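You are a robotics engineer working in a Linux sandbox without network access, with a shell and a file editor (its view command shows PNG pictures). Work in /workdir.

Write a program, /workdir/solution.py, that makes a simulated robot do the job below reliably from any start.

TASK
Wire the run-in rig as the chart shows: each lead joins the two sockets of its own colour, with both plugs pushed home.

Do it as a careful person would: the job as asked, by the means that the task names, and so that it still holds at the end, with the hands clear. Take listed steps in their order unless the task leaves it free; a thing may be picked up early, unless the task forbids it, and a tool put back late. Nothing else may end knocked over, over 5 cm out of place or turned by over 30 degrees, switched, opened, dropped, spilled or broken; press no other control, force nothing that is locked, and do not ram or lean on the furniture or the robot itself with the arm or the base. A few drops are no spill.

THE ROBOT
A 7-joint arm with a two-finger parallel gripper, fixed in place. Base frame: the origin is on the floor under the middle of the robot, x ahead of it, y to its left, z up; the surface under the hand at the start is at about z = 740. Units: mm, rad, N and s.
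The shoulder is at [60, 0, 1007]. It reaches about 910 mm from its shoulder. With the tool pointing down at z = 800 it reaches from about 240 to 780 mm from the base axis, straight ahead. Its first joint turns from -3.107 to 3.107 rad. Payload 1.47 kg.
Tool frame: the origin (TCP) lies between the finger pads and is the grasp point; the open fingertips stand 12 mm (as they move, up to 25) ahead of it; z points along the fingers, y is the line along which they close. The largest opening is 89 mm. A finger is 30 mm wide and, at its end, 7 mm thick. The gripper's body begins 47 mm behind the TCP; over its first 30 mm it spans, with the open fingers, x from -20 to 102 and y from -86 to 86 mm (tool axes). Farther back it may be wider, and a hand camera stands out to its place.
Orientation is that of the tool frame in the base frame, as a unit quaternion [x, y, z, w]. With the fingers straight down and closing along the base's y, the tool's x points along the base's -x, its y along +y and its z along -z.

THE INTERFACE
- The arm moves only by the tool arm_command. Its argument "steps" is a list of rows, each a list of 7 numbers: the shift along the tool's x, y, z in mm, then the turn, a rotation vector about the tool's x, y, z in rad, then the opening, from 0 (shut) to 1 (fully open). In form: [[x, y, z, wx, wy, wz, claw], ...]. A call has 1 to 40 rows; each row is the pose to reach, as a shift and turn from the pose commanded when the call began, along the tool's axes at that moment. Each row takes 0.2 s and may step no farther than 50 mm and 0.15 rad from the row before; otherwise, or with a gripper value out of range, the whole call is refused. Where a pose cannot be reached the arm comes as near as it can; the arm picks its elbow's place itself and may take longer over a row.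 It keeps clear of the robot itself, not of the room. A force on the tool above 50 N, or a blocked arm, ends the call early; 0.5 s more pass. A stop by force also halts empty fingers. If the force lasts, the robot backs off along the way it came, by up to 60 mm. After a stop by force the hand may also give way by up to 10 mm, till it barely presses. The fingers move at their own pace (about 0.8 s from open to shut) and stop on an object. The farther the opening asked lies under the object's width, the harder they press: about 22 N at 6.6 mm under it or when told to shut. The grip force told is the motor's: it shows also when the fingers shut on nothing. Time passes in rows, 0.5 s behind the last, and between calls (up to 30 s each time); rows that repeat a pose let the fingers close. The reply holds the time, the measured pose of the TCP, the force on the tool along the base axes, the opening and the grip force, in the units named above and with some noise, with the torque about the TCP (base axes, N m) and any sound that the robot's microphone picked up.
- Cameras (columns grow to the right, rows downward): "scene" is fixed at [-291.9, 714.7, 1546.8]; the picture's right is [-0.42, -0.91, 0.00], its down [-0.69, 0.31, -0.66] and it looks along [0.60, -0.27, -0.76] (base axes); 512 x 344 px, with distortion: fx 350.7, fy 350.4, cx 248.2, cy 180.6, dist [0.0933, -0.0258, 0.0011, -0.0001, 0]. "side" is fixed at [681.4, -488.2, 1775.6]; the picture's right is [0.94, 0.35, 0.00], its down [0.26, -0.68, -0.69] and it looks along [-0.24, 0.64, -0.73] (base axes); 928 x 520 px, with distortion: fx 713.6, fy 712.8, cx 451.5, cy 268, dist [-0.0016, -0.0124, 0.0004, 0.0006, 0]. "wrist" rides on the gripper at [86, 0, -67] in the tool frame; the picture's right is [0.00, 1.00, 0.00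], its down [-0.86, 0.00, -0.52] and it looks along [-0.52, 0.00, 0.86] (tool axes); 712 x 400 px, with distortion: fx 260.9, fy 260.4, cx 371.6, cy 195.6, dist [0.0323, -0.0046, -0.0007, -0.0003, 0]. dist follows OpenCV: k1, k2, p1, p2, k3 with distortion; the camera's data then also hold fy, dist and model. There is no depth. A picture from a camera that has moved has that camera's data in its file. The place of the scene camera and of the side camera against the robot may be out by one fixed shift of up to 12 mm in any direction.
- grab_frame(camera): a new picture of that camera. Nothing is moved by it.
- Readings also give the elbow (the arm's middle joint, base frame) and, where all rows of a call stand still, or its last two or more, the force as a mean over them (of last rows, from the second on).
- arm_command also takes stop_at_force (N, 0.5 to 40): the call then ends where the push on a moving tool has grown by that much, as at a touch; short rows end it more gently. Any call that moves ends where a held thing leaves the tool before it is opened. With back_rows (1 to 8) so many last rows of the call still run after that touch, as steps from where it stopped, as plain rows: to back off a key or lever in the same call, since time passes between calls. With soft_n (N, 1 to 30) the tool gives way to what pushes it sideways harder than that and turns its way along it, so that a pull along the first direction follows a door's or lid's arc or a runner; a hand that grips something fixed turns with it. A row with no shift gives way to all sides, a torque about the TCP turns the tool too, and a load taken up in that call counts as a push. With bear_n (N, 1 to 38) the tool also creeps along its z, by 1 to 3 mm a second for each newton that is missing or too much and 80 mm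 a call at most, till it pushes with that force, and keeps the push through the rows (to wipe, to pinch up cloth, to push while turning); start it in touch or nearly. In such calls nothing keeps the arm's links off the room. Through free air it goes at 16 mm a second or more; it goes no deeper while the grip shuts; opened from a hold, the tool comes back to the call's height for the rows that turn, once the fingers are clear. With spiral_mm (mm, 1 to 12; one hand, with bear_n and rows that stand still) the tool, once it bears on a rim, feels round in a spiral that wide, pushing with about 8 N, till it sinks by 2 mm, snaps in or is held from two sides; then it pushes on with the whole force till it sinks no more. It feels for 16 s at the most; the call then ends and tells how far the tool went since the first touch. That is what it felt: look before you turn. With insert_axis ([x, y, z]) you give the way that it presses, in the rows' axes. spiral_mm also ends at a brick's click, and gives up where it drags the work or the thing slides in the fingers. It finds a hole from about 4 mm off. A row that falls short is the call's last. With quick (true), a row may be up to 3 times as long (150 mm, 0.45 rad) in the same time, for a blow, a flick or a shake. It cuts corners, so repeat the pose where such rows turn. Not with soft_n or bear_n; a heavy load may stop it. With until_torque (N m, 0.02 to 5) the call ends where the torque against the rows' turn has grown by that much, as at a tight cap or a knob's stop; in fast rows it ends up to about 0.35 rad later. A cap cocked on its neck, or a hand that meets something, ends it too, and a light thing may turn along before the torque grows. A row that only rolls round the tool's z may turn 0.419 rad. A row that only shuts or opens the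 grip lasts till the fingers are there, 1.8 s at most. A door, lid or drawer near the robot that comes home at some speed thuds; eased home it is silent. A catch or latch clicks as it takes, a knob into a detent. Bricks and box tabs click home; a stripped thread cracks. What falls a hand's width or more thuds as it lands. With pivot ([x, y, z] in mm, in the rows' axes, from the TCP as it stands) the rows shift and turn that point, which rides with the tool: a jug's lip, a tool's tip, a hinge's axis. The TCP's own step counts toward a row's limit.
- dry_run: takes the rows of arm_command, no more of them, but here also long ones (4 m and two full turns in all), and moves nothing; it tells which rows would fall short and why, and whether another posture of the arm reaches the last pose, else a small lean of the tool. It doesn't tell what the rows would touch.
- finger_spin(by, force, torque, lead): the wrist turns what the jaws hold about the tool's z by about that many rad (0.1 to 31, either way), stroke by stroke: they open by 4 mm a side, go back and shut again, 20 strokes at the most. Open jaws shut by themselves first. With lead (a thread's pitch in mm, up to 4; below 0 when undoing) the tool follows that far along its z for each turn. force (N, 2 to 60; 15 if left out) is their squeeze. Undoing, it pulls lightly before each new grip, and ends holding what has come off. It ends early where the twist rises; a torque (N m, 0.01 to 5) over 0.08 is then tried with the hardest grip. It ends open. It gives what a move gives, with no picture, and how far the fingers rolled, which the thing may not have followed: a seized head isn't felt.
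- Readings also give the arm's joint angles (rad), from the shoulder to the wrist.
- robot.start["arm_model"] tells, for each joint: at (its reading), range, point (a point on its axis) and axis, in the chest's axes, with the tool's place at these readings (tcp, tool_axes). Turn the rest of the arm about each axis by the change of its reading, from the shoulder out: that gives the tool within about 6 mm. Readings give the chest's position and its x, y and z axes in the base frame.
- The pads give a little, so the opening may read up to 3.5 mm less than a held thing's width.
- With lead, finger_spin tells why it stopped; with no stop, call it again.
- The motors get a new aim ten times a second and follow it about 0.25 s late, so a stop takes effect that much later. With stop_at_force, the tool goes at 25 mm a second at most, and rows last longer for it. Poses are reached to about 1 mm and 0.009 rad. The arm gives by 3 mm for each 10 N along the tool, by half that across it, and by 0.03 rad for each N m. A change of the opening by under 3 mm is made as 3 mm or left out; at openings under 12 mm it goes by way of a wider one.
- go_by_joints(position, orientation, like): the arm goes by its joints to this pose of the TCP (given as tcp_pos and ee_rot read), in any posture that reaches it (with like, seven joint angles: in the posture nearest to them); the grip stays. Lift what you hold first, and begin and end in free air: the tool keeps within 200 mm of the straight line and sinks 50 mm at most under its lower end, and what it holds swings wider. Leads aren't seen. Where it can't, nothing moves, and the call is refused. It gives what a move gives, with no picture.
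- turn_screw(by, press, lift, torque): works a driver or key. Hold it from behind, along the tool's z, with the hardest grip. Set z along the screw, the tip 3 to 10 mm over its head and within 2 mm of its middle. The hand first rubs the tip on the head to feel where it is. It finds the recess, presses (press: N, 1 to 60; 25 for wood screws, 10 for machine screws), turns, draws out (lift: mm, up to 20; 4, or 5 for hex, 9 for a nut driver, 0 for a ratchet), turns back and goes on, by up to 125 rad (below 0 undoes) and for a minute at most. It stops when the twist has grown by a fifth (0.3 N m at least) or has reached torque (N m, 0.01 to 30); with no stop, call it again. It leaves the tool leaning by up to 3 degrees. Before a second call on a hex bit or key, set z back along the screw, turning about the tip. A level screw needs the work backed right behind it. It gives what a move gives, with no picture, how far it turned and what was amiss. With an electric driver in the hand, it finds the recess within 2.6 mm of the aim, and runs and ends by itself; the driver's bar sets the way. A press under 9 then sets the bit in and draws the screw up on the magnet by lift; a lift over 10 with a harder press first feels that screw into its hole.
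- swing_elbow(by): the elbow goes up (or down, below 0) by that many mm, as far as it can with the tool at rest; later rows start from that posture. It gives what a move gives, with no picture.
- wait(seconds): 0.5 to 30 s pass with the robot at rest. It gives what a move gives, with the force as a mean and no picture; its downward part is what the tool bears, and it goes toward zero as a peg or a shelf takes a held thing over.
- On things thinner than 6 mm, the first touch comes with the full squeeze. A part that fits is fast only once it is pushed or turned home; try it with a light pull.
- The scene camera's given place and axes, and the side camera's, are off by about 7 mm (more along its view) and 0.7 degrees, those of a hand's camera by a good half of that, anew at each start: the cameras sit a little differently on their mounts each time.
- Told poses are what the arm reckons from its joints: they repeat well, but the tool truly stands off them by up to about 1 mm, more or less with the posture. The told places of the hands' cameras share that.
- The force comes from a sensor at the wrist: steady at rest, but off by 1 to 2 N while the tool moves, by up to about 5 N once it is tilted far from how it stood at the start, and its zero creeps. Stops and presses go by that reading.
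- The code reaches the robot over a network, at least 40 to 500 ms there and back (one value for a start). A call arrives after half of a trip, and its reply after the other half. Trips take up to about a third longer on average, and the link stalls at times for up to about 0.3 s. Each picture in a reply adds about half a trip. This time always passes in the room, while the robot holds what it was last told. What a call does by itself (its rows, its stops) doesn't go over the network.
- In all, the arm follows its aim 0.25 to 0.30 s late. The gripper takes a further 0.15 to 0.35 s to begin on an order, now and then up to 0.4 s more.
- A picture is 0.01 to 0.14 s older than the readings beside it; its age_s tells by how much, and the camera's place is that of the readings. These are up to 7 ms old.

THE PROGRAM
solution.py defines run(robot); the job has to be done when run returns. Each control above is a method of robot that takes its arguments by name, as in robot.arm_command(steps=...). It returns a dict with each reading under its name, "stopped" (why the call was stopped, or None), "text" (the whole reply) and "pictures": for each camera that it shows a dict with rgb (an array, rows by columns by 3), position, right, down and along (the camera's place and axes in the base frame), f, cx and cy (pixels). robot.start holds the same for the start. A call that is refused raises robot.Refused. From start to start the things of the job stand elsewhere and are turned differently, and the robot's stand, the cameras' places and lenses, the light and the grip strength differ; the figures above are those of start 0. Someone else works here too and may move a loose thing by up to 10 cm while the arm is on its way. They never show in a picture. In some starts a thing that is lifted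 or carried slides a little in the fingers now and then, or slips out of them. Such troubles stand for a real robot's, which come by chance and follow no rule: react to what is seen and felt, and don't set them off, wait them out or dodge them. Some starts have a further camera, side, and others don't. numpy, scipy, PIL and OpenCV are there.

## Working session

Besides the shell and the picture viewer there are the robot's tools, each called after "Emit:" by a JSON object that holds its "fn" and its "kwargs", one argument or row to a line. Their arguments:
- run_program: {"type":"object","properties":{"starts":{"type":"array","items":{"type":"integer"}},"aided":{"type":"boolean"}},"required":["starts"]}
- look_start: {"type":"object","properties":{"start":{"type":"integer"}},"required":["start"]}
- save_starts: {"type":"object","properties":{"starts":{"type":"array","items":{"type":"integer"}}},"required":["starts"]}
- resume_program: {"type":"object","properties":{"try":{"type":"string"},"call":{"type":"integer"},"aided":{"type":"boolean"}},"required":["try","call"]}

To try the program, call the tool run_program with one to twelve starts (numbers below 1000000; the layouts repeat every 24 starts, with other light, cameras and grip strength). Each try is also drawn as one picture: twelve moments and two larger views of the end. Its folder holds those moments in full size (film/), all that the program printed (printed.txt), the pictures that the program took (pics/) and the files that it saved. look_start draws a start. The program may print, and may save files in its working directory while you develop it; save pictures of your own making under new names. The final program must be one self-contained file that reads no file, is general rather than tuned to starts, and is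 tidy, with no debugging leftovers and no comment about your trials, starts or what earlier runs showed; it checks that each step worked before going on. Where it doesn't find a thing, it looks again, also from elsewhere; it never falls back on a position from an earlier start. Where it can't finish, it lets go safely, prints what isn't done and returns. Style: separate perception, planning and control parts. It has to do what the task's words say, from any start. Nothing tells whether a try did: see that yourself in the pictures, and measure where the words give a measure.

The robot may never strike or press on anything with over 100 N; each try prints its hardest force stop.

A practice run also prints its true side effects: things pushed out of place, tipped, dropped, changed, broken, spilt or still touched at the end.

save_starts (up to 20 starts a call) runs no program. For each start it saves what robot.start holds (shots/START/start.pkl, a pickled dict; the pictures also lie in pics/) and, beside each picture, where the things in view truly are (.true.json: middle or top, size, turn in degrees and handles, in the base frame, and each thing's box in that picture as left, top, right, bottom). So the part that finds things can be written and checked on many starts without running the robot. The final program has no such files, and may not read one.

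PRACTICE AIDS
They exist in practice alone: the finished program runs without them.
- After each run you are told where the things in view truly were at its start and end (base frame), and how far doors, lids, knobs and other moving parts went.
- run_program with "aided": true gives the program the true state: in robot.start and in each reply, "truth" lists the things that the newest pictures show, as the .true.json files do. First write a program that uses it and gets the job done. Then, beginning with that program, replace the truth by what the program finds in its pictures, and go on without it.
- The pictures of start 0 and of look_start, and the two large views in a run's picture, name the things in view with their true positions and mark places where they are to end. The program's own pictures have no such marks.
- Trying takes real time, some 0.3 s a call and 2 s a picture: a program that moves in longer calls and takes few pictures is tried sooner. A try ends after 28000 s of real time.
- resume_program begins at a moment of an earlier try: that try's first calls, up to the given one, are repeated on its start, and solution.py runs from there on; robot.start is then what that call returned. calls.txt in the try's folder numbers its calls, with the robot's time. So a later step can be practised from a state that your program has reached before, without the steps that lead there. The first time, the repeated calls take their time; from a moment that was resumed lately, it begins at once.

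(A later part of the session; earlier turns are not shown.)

Emit:
{"fn": "run_program", "kwargs": {
  "starts": [2,3,5,6,7,28],
  "aided": true
}}

```text
start 2: the program ran to its end; ended at 636 s after 226 calls; force stops 0; side effects: none; picture: runs/009_start2/film.png
truly, at the start (base frame, mm): red lead middle [233.0, 336.0, 743.0]; red plug middle [267.0, 442.0, 746.0], turned -49.0 degrees; red plug middle [344.0, 355.0, 746.0], turned -49.0 degrees; black lead middle [327.0, 185.0, 744.0]; black plug middle [338.0, 296.0, 746.0], turned -34.0 degrees; black plug middle [430.0, 228.0, 746.0], turned -37.0 degrees; yellow lead middle [393.0, 180.0, 743.0]; yellow plug middle [420.0, 289.0, 746.0], turned -44.0 degrees; yellow plug middle [502.0, 207.0, 746.0], turned -45.0 degrees; green lead middle [445.0, 53.0, 743.0]; green plug middle [509.0, 144.0, 746.0], turned -67.0 degrees; green plug middle [556.0, 38.0, 746.0], turned -67.0 degrees; blue lead middle [748.0, -46.0, 743.0]; blue plug middle [758.0, 65.0, 746.0], turned -36.0 degrees; blue plug middle [852.0, -3.0, 746.0], turned -36.0 degrees
truly, at the end (base frame, mm): red lead middle [326.0, 330.0, 771.0]; red plug middle [352.0, 437.0, 786.0], turned -45.0 degrees; red plug middle [433.0, 356.0, 786.0], turned -45.0 degrees; black lead middle [360.0, 299.0, 774.0]; black plug middle [378.0, 411.0, 786.0], turned -45.0 degrees; black plug middle [459.0, 330.0, 786.0], turned -45.0 degrees; yellow lead middle [518.0, 144.0, 772.0]; yellow plug middle [529.0, 260.0, 786.0], turned -45.0 degrees; yellow plug middle [640.0, 149.0, 786.0], turned -45.0 degrees; green lead middle [547.0, 115.0, 771.0]; green plug middle [555.0, 234.0, 786.0], turned -45.0 degrees; green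 plug middle [667.0, 123.0, 786.0], turned -45.0 degrees; blue lead middle [573.0, 88.0, 775.0]; blue plug middle [581.0, 208.0, 786.0], turned -45.0 degrees; blue plug middle [693.0, 96.0, 786.0], turned -45.0 degrees
  ; kept 1
 500.0 search ['black'] True
 504.0    picture 39 call 175
 504.0    loose *gre [-101.8  -69.4    7.5] h26 0.97 ; kept 0
 504.0 search ['black'] True
 504.0 MOVE ('green', '[-101.8  -69.4    7.5] h26', '0.97', 5)
 504.0    pick ('body', 'set 8', 26.0, 5.3, 'lean 0', 'direct', '', '5.4 5.4 5.9', '[0.  2.2]')
 516.1    by joints [0.349, 0.024, -0.033, 2.098, 0.003, 1.018, 2.213]
 518.0    picture 40 call 179
 518.0    loose *gre [-101.1  -70.     6.8] h26 0.98 ; kept 0
 518.0    pick ('body', 'set 8', 26.0, 5.3, 'lean 0', 'direct', '', '5.3 5.3 5.3', '[0.  2.2]')
 527.1    shut 13.3
 527.1    grasp [-7.3  0.  24.6]
 535.9    picture 41 call 185
 535.9    pin [0.  0.  0.7] pitch 1.0
 535.9    hole [ 0.   0.1 -0.1]
 541.5    depth [ 5.   0.3 -0.1] F [-2.9  0.5  1.5]
 544.4    SOUND snap
 545.8    depth [17.4  0.3 -0.3] F [-0.6  0.2 -0.3]
 549.4    picture 42 call 192
 549.4    gap 5 -0.6
 549.4    loose  ; kept 0
 553.5    picture 43 call 194
 553.5    loose  ; kept 0
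 553.5 search ['black'] True
 557.7    picture 44 call 196
 557.7    loose  ; kept 0
 557.7 search ['black'] True
 557.7 MOVE None
 561.4    picture 45 call 198
 561.4    loose *bla [-172.2   87.7    7.1] h-57 0.94 ; kept 0
 561.4 search ['black'] True
 561.4 MOVE ('black', '[-172.2   87.7    7.1] h-57', '0.94', 3)
 561.4    pick ('body', 'set 8', 26.0, 5.3, 'lean 0', 'direct', '', '1.8 1.8 2.5', '[ 0.  -2.3]')
 575.0    by joints [0.693, -0.365, -0.031, 2.487, -0.009, 1.018, -2.265]
 576.9    picture 46 call 202
 576.9    loose *bla [-171.3   86.4    7. ] h-57 0.99 ; kept 0
 576.9    pick ('body', 'set 15', 26.0, 1.5, 'lean 0', 'direct', '', '0.0 0.9 1.1', '[ 0.  -2.3]')
 586.9    shut 12.9
 586.9    grasp [-15.6   0.   21.1]
 598.3    picture 47 call 208
 598.3    pin [-0.5 -0.  -0.1] pitch 0.1
 598.3    hole [-0.  -0.1 -0.2]
 603.9    depth [ 4.9  0.5 -0.1] F [-4.   1.1  1.4]
 606.7    SOUND snap
 608.1    depth [17.   0.5 -0.6] F [-0.4  0.5 -0.5]
 612.0    picture 48 call 215
 612.0    gap 3 -0.2
 612.0    loose  ; kept 0
 612.0 MOVE None
 622.3    by joints [0.265, 0.3, -0.169, 1.744, 0.056, 1.107, 2.435]
 624.1    picture 49 call 219
 624.1    gap 8 -0.2
 624.1    gap 9 -0.4
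 624.1    gap 7 -0.1
 627.1    picture 50 call 221
 627.1    gap 4 0.1
 627.1    gap 5 -0.5
 627.1    gap 6 -0.5
 630.2    picture 51 call 223
 630.2    gap 2 -0.3
 630.2    gap 3 -0.8
 633.0    picture 52 call 225
 633.0    gap 0 -0.4
 633.0    gap 1 -0.5
All ten plugs are home.
 636.1 real 1256 pictures 52

start 3: the program ran to its end; ended at 519 s after 206 calls; force stops 0; side effects: none; picture: runs/009_start3/film.png
truly, at the start (base frame, mm): red lead middle [66.0, 434.0, 742.0]; red plug middle [88.0, 543.0, 746.0], turned -43.0 degrees; red plug middle [173.0, 464.0, 747.0], turned -42.0 degrees; black lead middle [160.0, 475.0, 743.0]; black plug middle [181.0, 585.0, 746.0], turned -42.0 degrees; black plug middle [267.0, 506.0, 746.0], turned -42.0 degrees; yellow lead middle [275.0, 386.0, 743.0]; yellow plug middle [319.0, 489.0, 746.0], turned -54.0 degrees; yellow plug middle [387.0, 394.0, 746.0], turned -54.0 degrees; green lead middle [351.0, 226.0, 743.0]; green plug middle [391.0, 331.0, 746.0], turned -52.0 degrees; green plug middle [463.0, 240.0, 746.0], turned -52.0 degrees; blue lead middle [447.0, 119.0, 743.0]; blue plug middle [508.0, 213.0, 746.0], turned -64.0 degrees; blue plug middle [559.0, 109.0, 746.0], turned -64.0 degrees
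truly, at the end (base frame, mm): red lead middle [219.0, 506.0, 774.0]; red plug middle [246.0, 614.0, 786.0], turned -45.0 degrees; red plug middle [327.0, 533.0, 786.0], turned -45.0 degrees; black lead middle [245.0, 480.0, 774.0]; black plug middle [272.0, 588.0, 786.0], turned -45.0 degrees; black plug middle [353.0, 506.0, 786.0], turned -45.0 degrees; yellow lead middle [415.0, 317.0, 773.0]; yellow plug middle [423.0, 437.0, 786.0], turned -45.0 degrees; yellow plug middle [534.0, 325.0, 786.0], turned -45.0 degrees; green lead middle [441.0, 292.0, 771.0]; green plug middle [449.0, 411.0, 786.0], turned -45.0 degrees; green plug middle [561.0, 299.0, 786.0], turned -45.0 degrees; blue lead middle [467.0, 265.0, 775.0]; blue plug middle [475.0, 385.0, 786.0], turned -45.0 degrees; blue plug middle [587.0, 273.0, 786.0], turned -45.0 degrees
    SOUND snap
 412.1    depth [17.6  0.6 -0.2] F [-2.8  0.9  1.5]
 415.8    picture 34 call 160
 415.8    gap 5 -0.3
 415.8    loose  ; kept 2
 415.8 MOVE ('blue', '[-111.5 -227.3    6.7] h-19', '0.99', 6)
 415.8    pick ('body', 'set 8', 26.0, 5.3, 'lean 0', 'direct', '', '2.7 2.7 2.7', '[-0.3  3. ]')
 420.0    picture 35 call 162
 420.0    loose *blu [-111.7 -227.4    6.9] h-19 0.99 | *blu [-149.6 -336.5    7. ] h-19 0.98 ; kept 0
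 420.0    pick ('body', 'set 8', 26.0, 5.3, 'lean 0', 'direct', '', '2.8 2.8 2.8', '[-0.3  3. ]')
 428.1    shut 13.3
 428.1    grasp [-7.7 -0.  24.1]
 440.4    picture 36 call 168
 440.4    pin [-0.   0.  -0.1] pitch -0.2
 440.4    hole [-0.  -0.3 -0.3]
 445.5    depth [ 4.8  0.6 -0.1] F [-3.7  1.2  2.2]
 448.2    SOUND snap
 449.4    depth [17.4  0.6 -0.2] F [-0.8  0.4  0. ]
 452.8    picture 37 call 175
 452.8    gap 6 -0.5
 452.8    loose  ; kept 1
 452.8 MOVE ('blue', '[-149.6 -336.5    7. ] h-19', '0.74', 9)
 452.8    pick ('body', 'set 8', 26.0, 5.3, 'lean 0', 'direct', '', '2.5 2.5 2.5', '[0.  2.9]')
 456.4    picture 38 call 177
 456.4    loose *blu [-143.4 -316.3    7.3] h-77 0.99 ; kept 0
 456.4    pick ('body', 'set 8', 26.0, 1.5, 'lean 0', 'direct', '', '0.7 0.7 2.2', '[ 0.  -2.3]')
 466.2    by joints [0.278, 0.122, -0.014, 1.976, 0.002, 1.045, -2.323]
 468.0    picture 39 call 181
 468.0    loose *blu [-143.3 -316.5    6.8] h-78 0.99 ; kept 0
 468.0    pick ('body', 'set 15', 26.0, 1.5, 'lean 0', 'direct', '', '0.1 1.0 1.5', '[ 0.  -2.3]')
 476.0    shut 13.3
 476.0    grasp [-14.6  -0.   20.8]
 486.7    picture 40 call 187
 486.7    pin [-0.3 -0.   0.3] pitch 0.5
 486.7    hole [0.  0.2 0.1]
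 491.8    depth [ 0.9  0.2 -0.5] F [-14.1   1.9   6.4]
 497.9    STOP call 192 stopped in row 6: it sank and bears again, or is held from two sides; the commanded pose is now the measured one [-1.1, -1.2, -0.7] 12.8
 497.9    SPIRAL
 497.9    depth [11.2  0.5 -0.1] F [-1.6 -0.1 -0.7]
 500.2    SOUND snap
 501.6    depth [17.6  0.5 -1. ] F [-3.   0.2  0.6]
 505.4    picture 41 call 197
 505.4    gap 9 -0.2
 505.4    loose  ; kept 0
 505.4 MOVE None
 508.4    picture 42 call 199
 508.4    gap 8 -0.3
 508.4    gap 9 -0.2
 508.4    gap 7 -0.3
 511.1    picture 43 call 201
 511.1    gap 4 -0.4
 511.1    gap 5 -0.5
 511.1    gap 6 -0.5
 514.2    picture 44 call 203
 514.2    gap 2 -0.3
 514.2    gap 3 -0.4
 517.0    picture 45 call 205
 517.0    gap 0 -0.5
 517.0    gap 1 -0.4
All ten plugs are home.
 519.3 real 1031 pictures 45

start 5: the program ran to its end; ended at 510 s after 216 calls; force stops 0; side effects: none; picture: runs/009_start5/film.png
truly, at the start (base frame, mm): red lead middle [169.0, 402.0, 742.0]; red plug middle [177.0, 513.0, 746.0], turned -35.0 degrees; red plug middle [271.0, 446.0, 746.0], turned -35.0 degrees; black lead middle [249.0, 499.0, 743.0]; black plug middle [279.0, 585.0, 746.0], turned -45.0 degrees; black plug middle [361.0, 503.0, 746.0], turned -45.0 degrees; yellow lead middle [424.0, 240.0, 744.0]; yellow plug middle [466.0, 343.0, 746.0], turned -53.0 degrees; yellow plug middle [536.0, 251.0, 747.0], turned -54.0 degrees; green lead middle [489.0, 240.0, 743.0]; green plug middle [528.0, 346.0, 746.0], turned -51.0 degrees; green plug middle [600.0, 255.0, 746.0], turned -52.0 degrees; blue lead middle [692.0, 55.0, 743.0]; blue plug middle [675.0, 165.0, 746.0], turned -22.0 degrees; blue plug middle [782.0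, 121.0, 746.0], turned -22.0 degrees
truly, at the end (base frame, mm): red lead middle [331.0, 471.0, 770.0]; red plug middle [352.0, 579.0, 786.0], turned -45.0 degrees; red plug middle [433.0, 497.0, 786.0], turned -45.0 degrees; black lead middle [349.0, 458.0, 773.0]; black plug middle [378.0, 552.0, 786.0], turned -45.0 degrees; black plug middle [459.0, 471.0, 786.0], turned -45.0 degrees; yellow lead middle [528.0, 277.0, 778.0]; yellow plug middle [529.0, 402.0, 786.0], turned -45.0 degrees; yellow plug middle [640.0, 290.0, 786.0], turned -45.0 degrees; green lead middle [547.0, 257.0, 770.0]; green plug middle [555.0, 376.0, 786.0], turned -45.0 degrees; green plug middle [667.0, 264.0, 786.0], turned -45.0 degrees; blue lead middle [572.0, 230.0, 778.0]; blue plug middle [581.0, 349.0, 786.0], turned -45.0 degrees; blue plug middle [693.0, 238.0, 786.0], turned -45.0 degrees
    pick ('body', 'set 15', 26.0, 1.5, 'lean 0', 'direct', '', '0.1 1.0 1.3', '[-0.8  3. ]')
 402.4    shut 12.8
 402.4    grasp [-15.5  -0.   20.5]
 410.9    picture 39 call 167
 410.9    pin [-0.1  0.   0.2] pitch 0.3
 410.9    hole [ 0.   0.3 -0.3]
 415.3    depth [ 5.2 -0.1 -0.1] F [-4.1 -0.7  0.9]
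 417.8    SOUND snap
 418.9    depth [17.6 -0.2 -0.3] F [-3.6  0.4  0.7]
 422.0    picture 40 call 174
 422.0    gap 9 -0.5
 422.0    loose  ; kept 2
 422.0 MOVE ('yellow', '[-167.1  -77.5    8.4] h84', '0.96', 4)
 422.0    pick ('body', 'set 8', 21.0, 5.3, 'lean 0', 'direct', '', '4.5 4.9 4.9', '[-0.   1.4]')
 426.6    picture 41 call 176
 426.6    loose *yel [-163.6  -74.2    6.6] h72 0.99 ; kept 1
 426.6    pick ('body', 'set 8', 26.0, 1.5, 'lean 0', 'direct', '', '2.2 2.2 2.2', '[-0.   1.6]')
 436.3    shut 12.8
 436.3    grasp [-7.7 -0.  20.9]
 447.5    picture 42 call 182
 447.5    pin [ 0.2 -0.   0.6] pitch 0.7
 447.5    hole [ 0.   0.4 -0.4]
 452.1    depth [-0.2 -0.4 -0.1] F [-16.4   0.1   6. ]
 457.8    STOP call 187 stopped in row 6: it sank and bears again, or is held from two sides; the commanded pose is now the measured one [-0.8, -1.9, -0.5] 12.8
 457.8    SPIRAL
 457.8    depth [10.3 -0.4  0.7] F [-1.9 -0.8 -0.5]
 459.9    SOUND snap
 460.9    depth [16.7 -0.6 -0. ] F [-0.6 -0.7 -1. ]
 464.1    picture 43 call 192
 464.1    gap 4 0.2
 464.1    loose  ; kept 1
 464.1 MOVE ('black', '[-55.8 285.4   7. ] h50', '0.88', 1)
 464.1    pick ('body', 'set 8', 21.0, 5.3, 'lean 0', 'direct', '', '10.0 10.4 10.8', '[-0.   2.7]')
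 467.2    picture 44 call 194
 467.2    loose *bla [-56.  286.8   7.1] h50 0.98 ; kept 0
 467.2    pick ('body', 'set 8', 26.0, 5.3, 'lean 0', 'direct', '', '2.8 2.8 3.2', '[-0.   2.7]')
 476.7    shut 12.8
 476.7    grasp [-7.6 -0.  24.5]
 486.6    picture 45 call 200
 486.6    pin [ 0.6 -0.   0.4] pitch 0.3
 486.6    hole [-0.   0.3 -0.4]
 491.0    depth [ 4.5 -0.3  0.6] F [-4.6 -1.3  1.7]
 493.5    SOUND snap
 494.6    depth [16.6 -0.  -0.1] F [-2.5 -1.1 -0.9]
 497.7    picture 46 call 207
 497.7    gap 1 -0.4
 497.7    loose  ; kept 0
 497.7 MOVE None
 501.4    picture 47 call 209
 501.4    gap 8 -0.2
 501.4    gap 9 -0.3
 501.4    gap 7 1.7
 503.9    picture 48 call 211
 503.9    gap 4 1.0
 503.9    gap 5 -0.1
 503.9    gap 6 -0.3
 506.4    picture 49 call 213
 506.4    gap 2 -0.3
 506.4    gap 3 -0.1
 508.5    picture 50 call 215
 508.5    gap 0 -0.2
 508.5    gap 1 -0.2
All ten plugs are home.
 510.4 real 1150 pictures 50

start 6: the program ran to its end; ended at 556 s after 237 calls; force stops 0; side effects: none; picture: runs/009_start6/film.png
truly, at the start (base frame, mm): red lead middle [194.0, 585.0, 743.0]; red plug middle [155.0, 690.0, 746.0], turned -11.0 degrees; red plug middle [269.0, 668.0, 746.0], turned -11.0 degrees; black lead middle [301.0, 428.0, 743.0]; black plug middle [292.0, 540.0, 746.0], turned -27.0 degrees; black plug middle [396.0, 487.0, 746.0], turned -27.0 degrees; yellow lead middle [440.0, 243.0, 743.0]; yellow plug middle [488.0, 344.0, 746.0], turned -57.0 degrees; yellow plug middle [551.0, 246.0, 746.0], turned -57.0 degrees; green lead middle [345.0, 205.0, 740.0]; green plug middle [385.0, 309.0, 746.0], turned -52.0 degrees; green plug middle [457.0, 218.0, 747.0], turned -52.0 degrees; blue lead middle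 [680.0, 53.0, 743.0]; blue plug middle [711.0, 160.0, 746.0], turned -47.0 degrees; blue plug middle [790.0, 75.0, 746.0], turned -47.0 degrees
truly, at the end (base frame, mm): red lead middle [326.0, 472.0, 771.0]; red plug middle [352.0, 579.0, 786.0], turned -45.0 degrees; red plug middle [433.0, 497.0, 786.0], turned -45.0 degrees; black lead middle [353.0, 445.0, 768.0]; black plug middle [378.0, 552.0, 786.0], turned -45.0 degrees; black plug middle [459.0, 471.0, 786.0], turned -45.0 degrees; yellow lead middle [521.0, 282.0, 770.0]; yellow plug middle [529.0, 402.0, 786.0], turned -45.0 degrees; yellow plug middle [640.0, 290.0, 786.0], turned -45.0 degrees; green lead middle [547.0, 256.0, 774.0]; green plug middle [555.0, 376.0, 786.0], turned -45.0 degrees; green plug middle [667.0, 264.0, 786.0], turned -45.0 degrees; blue lead middle [573.0, 230.0, 772.0]; blue plug middle [581.0, 349.0, 786.0], turned -45.0 degrees; blue plug middle [693.0, 238.0, 786.0], turned -45.0 degrees
, '', '0.2 0.2 0.2', '[-0.2  3. ]')
 446.2    shut 13.3
 446.2    grasp [-8.  -0.  20.2]
 458.2    picture 36 call 186
 458.2    pin [-3.5  0.   6.5] pitch 11.6
 458.2    hole [ 0.   0.1 -1.1]
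 463.1    depth [-1.6  0.3 -0.9] F [-20.8   3.4   7.6]
 477.4    STOP call 191 stopped in row 6: it sank and bears again, or is held from two sides; the commanded pose is now the measured one [0.0, -0.9, -0.3] 13.3
 477.4    SPIRAL
 477.4    depth [11.3  0.7  0.3] F [-0.6 -0.6 -0.3]
 482.4    STOP call 194 force [-0.8, -0.3, 0.1] 12.7
 483.5    depth [17.4  0.6  1. ] F [ 0.1 -0.1 -0.1]
 486.7    picture 37 call 198
 486.7    gap 5 2.4
 493.4    shut 12.7
 495.2    SOUND snap
 499.5    picture 38 call 206
 499.5    gap 5 -0.2
 499.5    loose *gre [-105.3  -68.2    6.7] h9 0.99 ; kept 0
 499.5 MOVE ('green', '[-105.3  -68.2    6.7] h9', '0.99', 8)
 499.5    pick ('body', 'set 8', 26.0, 5.3, 'lean 0', 'direct', '', '7.2 7.2 7.2', '[-0.   2.8]')
 502.4    picture 39 call 208
 502.4    loose *gre [-105.1  -68.5    6.7] h8 0.99 ; kept 0
 502.4    pick ('cord', 'set 69', 26.0, 0.8, 'lean 0', 'STAGE', '', '0.0 6.4 6.9', '[-0.1  3. ]')
 504.9    picture 40 call 210
 504.9    loose *gre [-105.4  -68.5    6.6] h9 0.98 ; kept 0
 504.9    pick ('body', 'set 8', 26.0, 5.3, 'lean 0', 'direct', '', '5.7 5.7 7.7', '[-0.   2.8]')
 507.9    picture 41 call 212
 507.9    loose *gre [-105.   -68.4    6.5] h8 0.99 ; kept 0
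 507.9    pick ('body', 'set 8', 26.0, 5.3, 'lean 0', 'direct', '', '7.2 7.2 7.2', '[-0.   2.8]')
 515.2    shut 12.7
 515.2    grasp [-7.8 -0.  24.2]
 526.8    picture 42 call 218
 526.8    pin [-0.3 -0.   1.5] pitch 2.4
 526.8    hole [ 0.   0.3 -1.4]
 531.5    depth [-1.7 -0.1  0.7] F [-18.    4.9   7.8]
 538.2    STOP call 223 stopped in row 6: it sank and bears again, or is held from two sides; the commanded pose is now the measured one [-0.3, -0.9, 0.3] 12.7
 538.2    SPIRAL
 538.2    depth [10.2  0.4  1. ] F [-0.8 -0.4  0.3]
 540.3    SOUND snap
 541.4    depth [15.9  0.3  0.2] F [-2.5 -0.5  0.5]
 544.3    picture 43 call 228
 544.3    gap 8 -0.4
 544.3    loose  ; kept 0
 544.3 MOVE None
 546.7    picture 44 call 230
 546.7    gap 8 -0.1
 546.7    gap 9 -0.1
 546.7    gap 7 1.7
 549.4    picture 45 call 232
 549.4    gap 4 -0.3
 549.4    gap 5 -0.2
 549.4    gap 6 -0.5
 551.9    picture 46 call 234
 551.9    gap 2 -0.2
 551.9    gap 3 -0.1
 554.1    picture 47 call 236
 554.1    gap 0 -0.2
 554.1    gap 1 0.2
All ten plugs are home.
 556.0 real 1144 pictures 47

start 7: the program ran to its end; ended at 518 s after 216 calls; force stops 0; side effects: none; picture: runs/009_start7/film.png
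truly, at the start (base frame, mm): red lead middle [192.0, 342.0, 743.0]; red plug middle [145.0, 443.0, 746.0], turned -6.0 degrees; red plug middle [260.0, 431.0, 746.0], turned -6.0 degrees; black lead middle [412.0, 192.0, 743.0]; black plug middle [371.0, 294.0, 746.0], turned -10.0 degrees; black plug middle [485.0, 280.0, 746.0], turned -12.0 degrees; yellow lead middle [439.0, 221.0, 744.0]; yellow plug middle [457.0, 332.0, 746.0], turned -40.0 degrees; yellow plug middle [545.0, 256.0, 746.0], turned -39.0 degrees; green lead middle [548.0, 102.0, 743.0]; green plug middle [577.0, 210.0, 746.0], turned -46.0 degrees; green plug middle [657.0, 126.0, 746.0], turned -46.0 degrees; blue lead middle [714.0, -29.0, 743.0]; blue plug middle [700.0, 82.0, 746.0], turned -24.0 degrees; blue plug middle [806.0, 34.0, 746.0], turned -24.0 degrees
truly, at the end (base frame, mm): red lead middle [382.0, 418.0, 821.0]; red plug middle [387.0, 473.0, 786.0], turned -45.0 degrees; red plug middle [468.0, 391.0, 786.0], turned -45.0 degrees; black lead middle [388.0, 339.0, 770.0]; black plug middle [413.0, 446.0, 786.0], turned -45.0 degrees; black plug middle [495.0, 365.0, 786.0], turned -45.0 degrees; yellow lead middle [544.0, 212.0, 778.0]; yellow plug middle [448.0, 351.0, 786.0], turned 42.0 degrees; yellow plug middle [676.0, 184.0, 786.0], turned -45.0 degrees; green lead middle [583.0, 151.0, 769.0]; green plug middle [590.0, 270.0, 786.0], turned -45.0 degrees; green plug middle [702.0, 158.0, 786.0], turned -45.0 degrees; blue lead middle [608.0, 123.0, 775.0]; blue plug middle [617.0, 243.0, 786.0], turned -45.0 degrees; blue plug middle [728.0, 132.0, 786.0], turned -45.0 degrees
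 joints [0.396, 0.066, 0.099, 2.037, -0.012, 1.038, 1.983]
 452.9    picture 35 call 177
 452.9    loose *yel [-10.9 170.    6.5] h85 0.72 ; kept 0
Trying again: a yellow plug is not where it was seen
 452.9 MOVE ('yellow', '[-10.9 170.    6.5] h85', '0.72', 4)
 452.9    pick ('cord', 'set 124', 26.0, 0.8, 'lean 6', 'STAGE', '', '0.0 8.1 8.1', '[0.1 1.9]')
 455.5    picture 36 call 179
 455.5    loose  ; kept 1
Trying again: a yellow plug is not where it was seen
 458.9    picture 37 call 181
 458.9    loose  ; kept 0
 458.9 search ['yellow'] True
 462.0    picture 38 call 183
 462.0    loose  ; kept 0
 462.0 search ['yellow'] True
 462.0 MOVE None
 464.4    picture 39 call 185
 464.4    loose  ; kept 0
 464.4 search ['yellow'] True
 464.4 MOVE None
 467.3    picture 40 call 187
 467.3    loose  ; kept 0
 467.3 search ['yellow'] True
 467.3 MOVE None
 471.2    picture 41 call 189
 471.2    loose  ; kept 0
 471.2 search ['yellow'] True
 471.2 MOVE None
 474.4    picture 42 call 191
 474.4    loose  ; kept 0
 474.4 search ['yellow'] True
 474.4 MOVE None
 477.6    picture 43 call 193
 477.6    loose *yel [-27.2 110.1   7.3] h86 0.71 ; kept 0
 477.6 search ['yellow'] True
 477.6 MOVE ('yellow', '[-27.2 110.1   7.3] h86', '0.71', 4)
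 477.6    pick ('cord', 'set 104', 26.0, 0.8, 'lean 0', 'STAGE', '', '0.0 7.2 7.2', '[0. 2.]')
 482.6    picture 44 call 195
 482.6    loose  ; kept 1
Trying again: a yellow plug is not where it was seen
 482.6 MOVE None
 486.8    picture 45 call 197
 486.8    loose  ; kept 0
 486.8 search ['yellow'] True
 486.8 MOVE None
 491.1    picture 46 call 199
 491.1    loose  ; kept 0
 491.1 search ['yellow'] True
 491.1 MOVE None
 495.4    picture 47 call 201
 495.4    loose  ; kept 0
 495.4 search ['yellow'] True
 495.4 MOVE None
 497.8    picture 48 call 203
 497.8    loose  ; kept 0
 497.8 search ['yellow'] True
 497.8 MOVE None
 500.4    picture 49 call 205
 500.4    loose  ; kept 0
 500.4 search ['yellow'] True
 500.4 MOVE None
 502.9    picture 50 call 207
 502.9    loose  ; kept 0
 502.9 search ['yellow'] True
 502.9 MOVE None
 502.9 search ['yellow'] False
 508.2    picture 51 call 209
 508.2    gap 8 -0.3
 508.2    gap 9 -0.4
 508.2    gap 7 1.2
 511.2    picture 52 call 211
 511.2    gap 5 -0.6
 511.2    gap 6 -0.4
 513.8    picture 53 call 213
 513.8    gap 2 -0.2
 513.8    gap 3 -0.4
 516.3    picture 54 call 215
 516.3    gap 0 -0.9
 516.3    gap 1 -0.3
Not done: yellow socket 5 of 10 has no plug
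 518.3 real 1079 pictures 54

start 28: the program ran to its end; ended at 473 s after 209 calls; force stops 0; side effects: none; picture: runs/009_start28/film.png
truly, at the start (base frame, mm): red lead middle [207.0, 352.0, 743.0]; red plug middle [255.0, 453.0, 746.0], turned -57.0 degrees; red plug middle [320.0, 352.0, 747.0], turned -60.0 degrees; black lead middle [349.0, 331.0, 743.0]; black plug middle [329.0, 441.0, 746.0], turned -21.0 degrees; black plug middle [437.0, 399.0, 746.0], turned -21.0 degrees; yellow lead middle [539.0, 183.0, 743.0]; yellow plug middle [548.0, 279.0, 746.0], turned -28.0 degrees; yellow plug middle [651.0, 225.0, 746.0], turned -28.0 degrees; green lead middle [541.0, 24.0, 743.0]; green plug middle [531.0, 136.0, 746.0], turned -26.0 degrees; green plug middle [635.0, 85.0, 746.0], turned -26.0 degrees; blue lead middle [743.0, 15.0, 743.0]; blue plug middle [809.0, 105.0, 746.0], turned -68.0 degrees; blue plug middle [853.0, -2.0, 746.0], turned -68.0 degrees
truly, at the end (base frame, mm): red lead middle [361.0, 365.0, 771.0]; red plug middle [387.0, 472.0, 786.0], turned -45.0 degrees; red plug middle [469.0, 391.0, 786.0], turned -45.0 degrees; black lead middle [388.0, 339.0, 768.0]; black plug middle [413.0, 446.0, 786.0], turned -45.0 degrees; black plug middle [495.0, 365.0, 786.0], turned -45.0 degrees; yellow lead middle [549.0, 190.0, 771.0]; yellow plug middle [564.0, 296.0, 786.0], turned -45.0 degrees; yellow plug middle [676.0, 184.0, 786.0], turned -45.0 degrees; green lead middle [582.0, 150.0, 772.0]; green plug middle [590.0, 270.0, 786.0], turned -45.0 degrees; green plug middle [702.0, 158.0, 786.0], turned -45.0 degrees; blue lead middle [608.0, 124.0, 774.0]; blue plug middle [617.0, 243.0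, 786.0], turned -45.0 degrees; blue plug middle [728.0, 132.0, 786.0], turned -45.0 degrees
th [16.8 -0.8 -0.8] F [-0.6 -0.2 -1.2]
 384.8    picture 31 call 164
 384.8    gap 2 -0.2
 384.8    loose  ; kept 2
 384.8 MOVE ('blue', '[ -48.9 -403.7    6.7] h-10', '0.71', 9)
 384.8    pick ('body', 'set 8', 26.0, 5.3, 'lean 12', 'direct', '', '1.9 1.9 3.4', '[0.1 2.4]')
 395.8    by joints [-0.115, 0.864, 0.037, 0.899, 0.113, 1.218, 2.412]
 397.4    picture 32 call 168
 397.4    loose *blu [ -87.2 -315.     8.3] h-54 0.98 ; kept 1
Trying again: a blue plug is not where it was seen
 397.4 MOVE ('blue', '[ -87.2 -315.     8.3] h-54', '0.98', 9)
 397.4    pick ('body', 'set 15', 26.0, 1.5, 'lean 0', 'direct', '', '0.4 1.3 1.6', '[-0.7  3. ]')
 401.6    picture 33 call 170
 401.6    loose *blu [ -86.7 -314.4    6.7] h-55 0.99 ; kept 1
 401.6    pick ('body', 'set 15', 26.0, 1.5, 'lean 0', 'direct', '', '0.0 0.9 1.2', '[-0.8  3. ]')
 408.2    shut 13.2
 408.2    grasp [-15.4  -0.   19.9]
 416.9    picture 34 call 176
 416.9    pin [ 1.3 -0.   0.8] pitch 0.2
 416.9    hole [0.  0.3 0. ]
 421.2    depth [ 5.2 -0.9 -0.3] F [-2.5 -1.3 -0.9]
 423.6    SOUND snap
 424.6    depth [18.4 -1.  -0.5] F [-1.  -1.3 -0.7]
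 427.5    picture 35 call 183
 427.5    gap 9 0.0
 427.5    loose  ; kept 1
 427.5 MOVE ('green', '[-150.3 -101.     6.8] h17', '0.73', 5)
 427.5    pick ('body', 'set 22', 26.0, 5.3, 'lean 0', 'direct', '', '3.2 5.7 5.7', '[-0.   2.3]')
 430.2    picture 36 call 185
 430.2    loose *gre [-148.2  -93.4    6.7] h41 0.97 ; kept 0
 430.2    pick ('body', 'set 8', 26.0, 1.5, 'lean 0', 'direct', '', '5.9 5.9 6.4', '[-0.   1.9]')
 432.9    picture 37 call 187
 432.9    loose *gre [-148.1  -93.     6.7] h41 0.99 ; kept 0
 432.9    pick ('body', 'set 22', 26.0, 1.5, 'lean 0', 'direct', '', '4.4 6.9 6.9', '[-0.   1.9]')
 441.4    shut 13.2
 441.4    grasp [-21.4   0.   20.1]
 451.8    picture 38 call 193
 451.8    pin [-0.5  0.   1.2] pitch 1.5
 451.8    hole [-0.   0.2 -0. ]
 456.1    depth [ 5.  -0.4  0.2] F [-2.6 -0.2  0.7]
 458.6    SOUND snap
 459.6    depth [17.9 -1.  -0.7] F [-0.8 -0.4 -1.1]
 462.7    picture 39 call 200
 462.7    gap 5 -0.6
 462.7    loose  ; kept 0
 462.7 MOVE None
 465.0    picture 40 call 202
 465.0    gap 8 -0.1
 465.0    gap 9 -0.4
 465.0    gap 7 0.1
 467.1    picture 41 call 204
 467.1    gap 4 0.2
 467.1    gap 5 -0.4
 467.1    gap 6 -0.2
 469.4    picture 42 call 206
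 469.4    gap 2 0.0
 469.4    gap 3 -0.1
 471.1    picture 43 call 208
 471.1    gap 0 0.0
 471.1    gap 1 0.0
All ten plugs are home.
 472.8 real 978 pictures 43
```

```bash
cd /workdir; ls; ls runs; ls runs/009_start7; wc -l parts/*
```

```text
__pycache__
an.py
base.py
build.sh
montage.py
parts
pics
rp.py
runs
shots
solution.py
start0
t_body.py
t_g.py
t_hand.py
t_lay.py
t_pin.py
t_plan.py
t_see.py
t_see2.py
t_sock.py
tmp
002_start0
003_start0
004_start0
004_start4
004_start7
005_start0
006_start0
007_start0
008_start1
008_start4
009_start2
009_start28
009_start3
009_start5
009_start6
009_start7
calls.txt
film
film.png
log.pkl
pics
printed.txt
solution.py
  147 parts/p0_head.py
  605 parts/p1_see.py
  312 parts/p2_plan.py
  392 parts/p3_do.py
   69 parts/p9_dev.py
 1525 total
```

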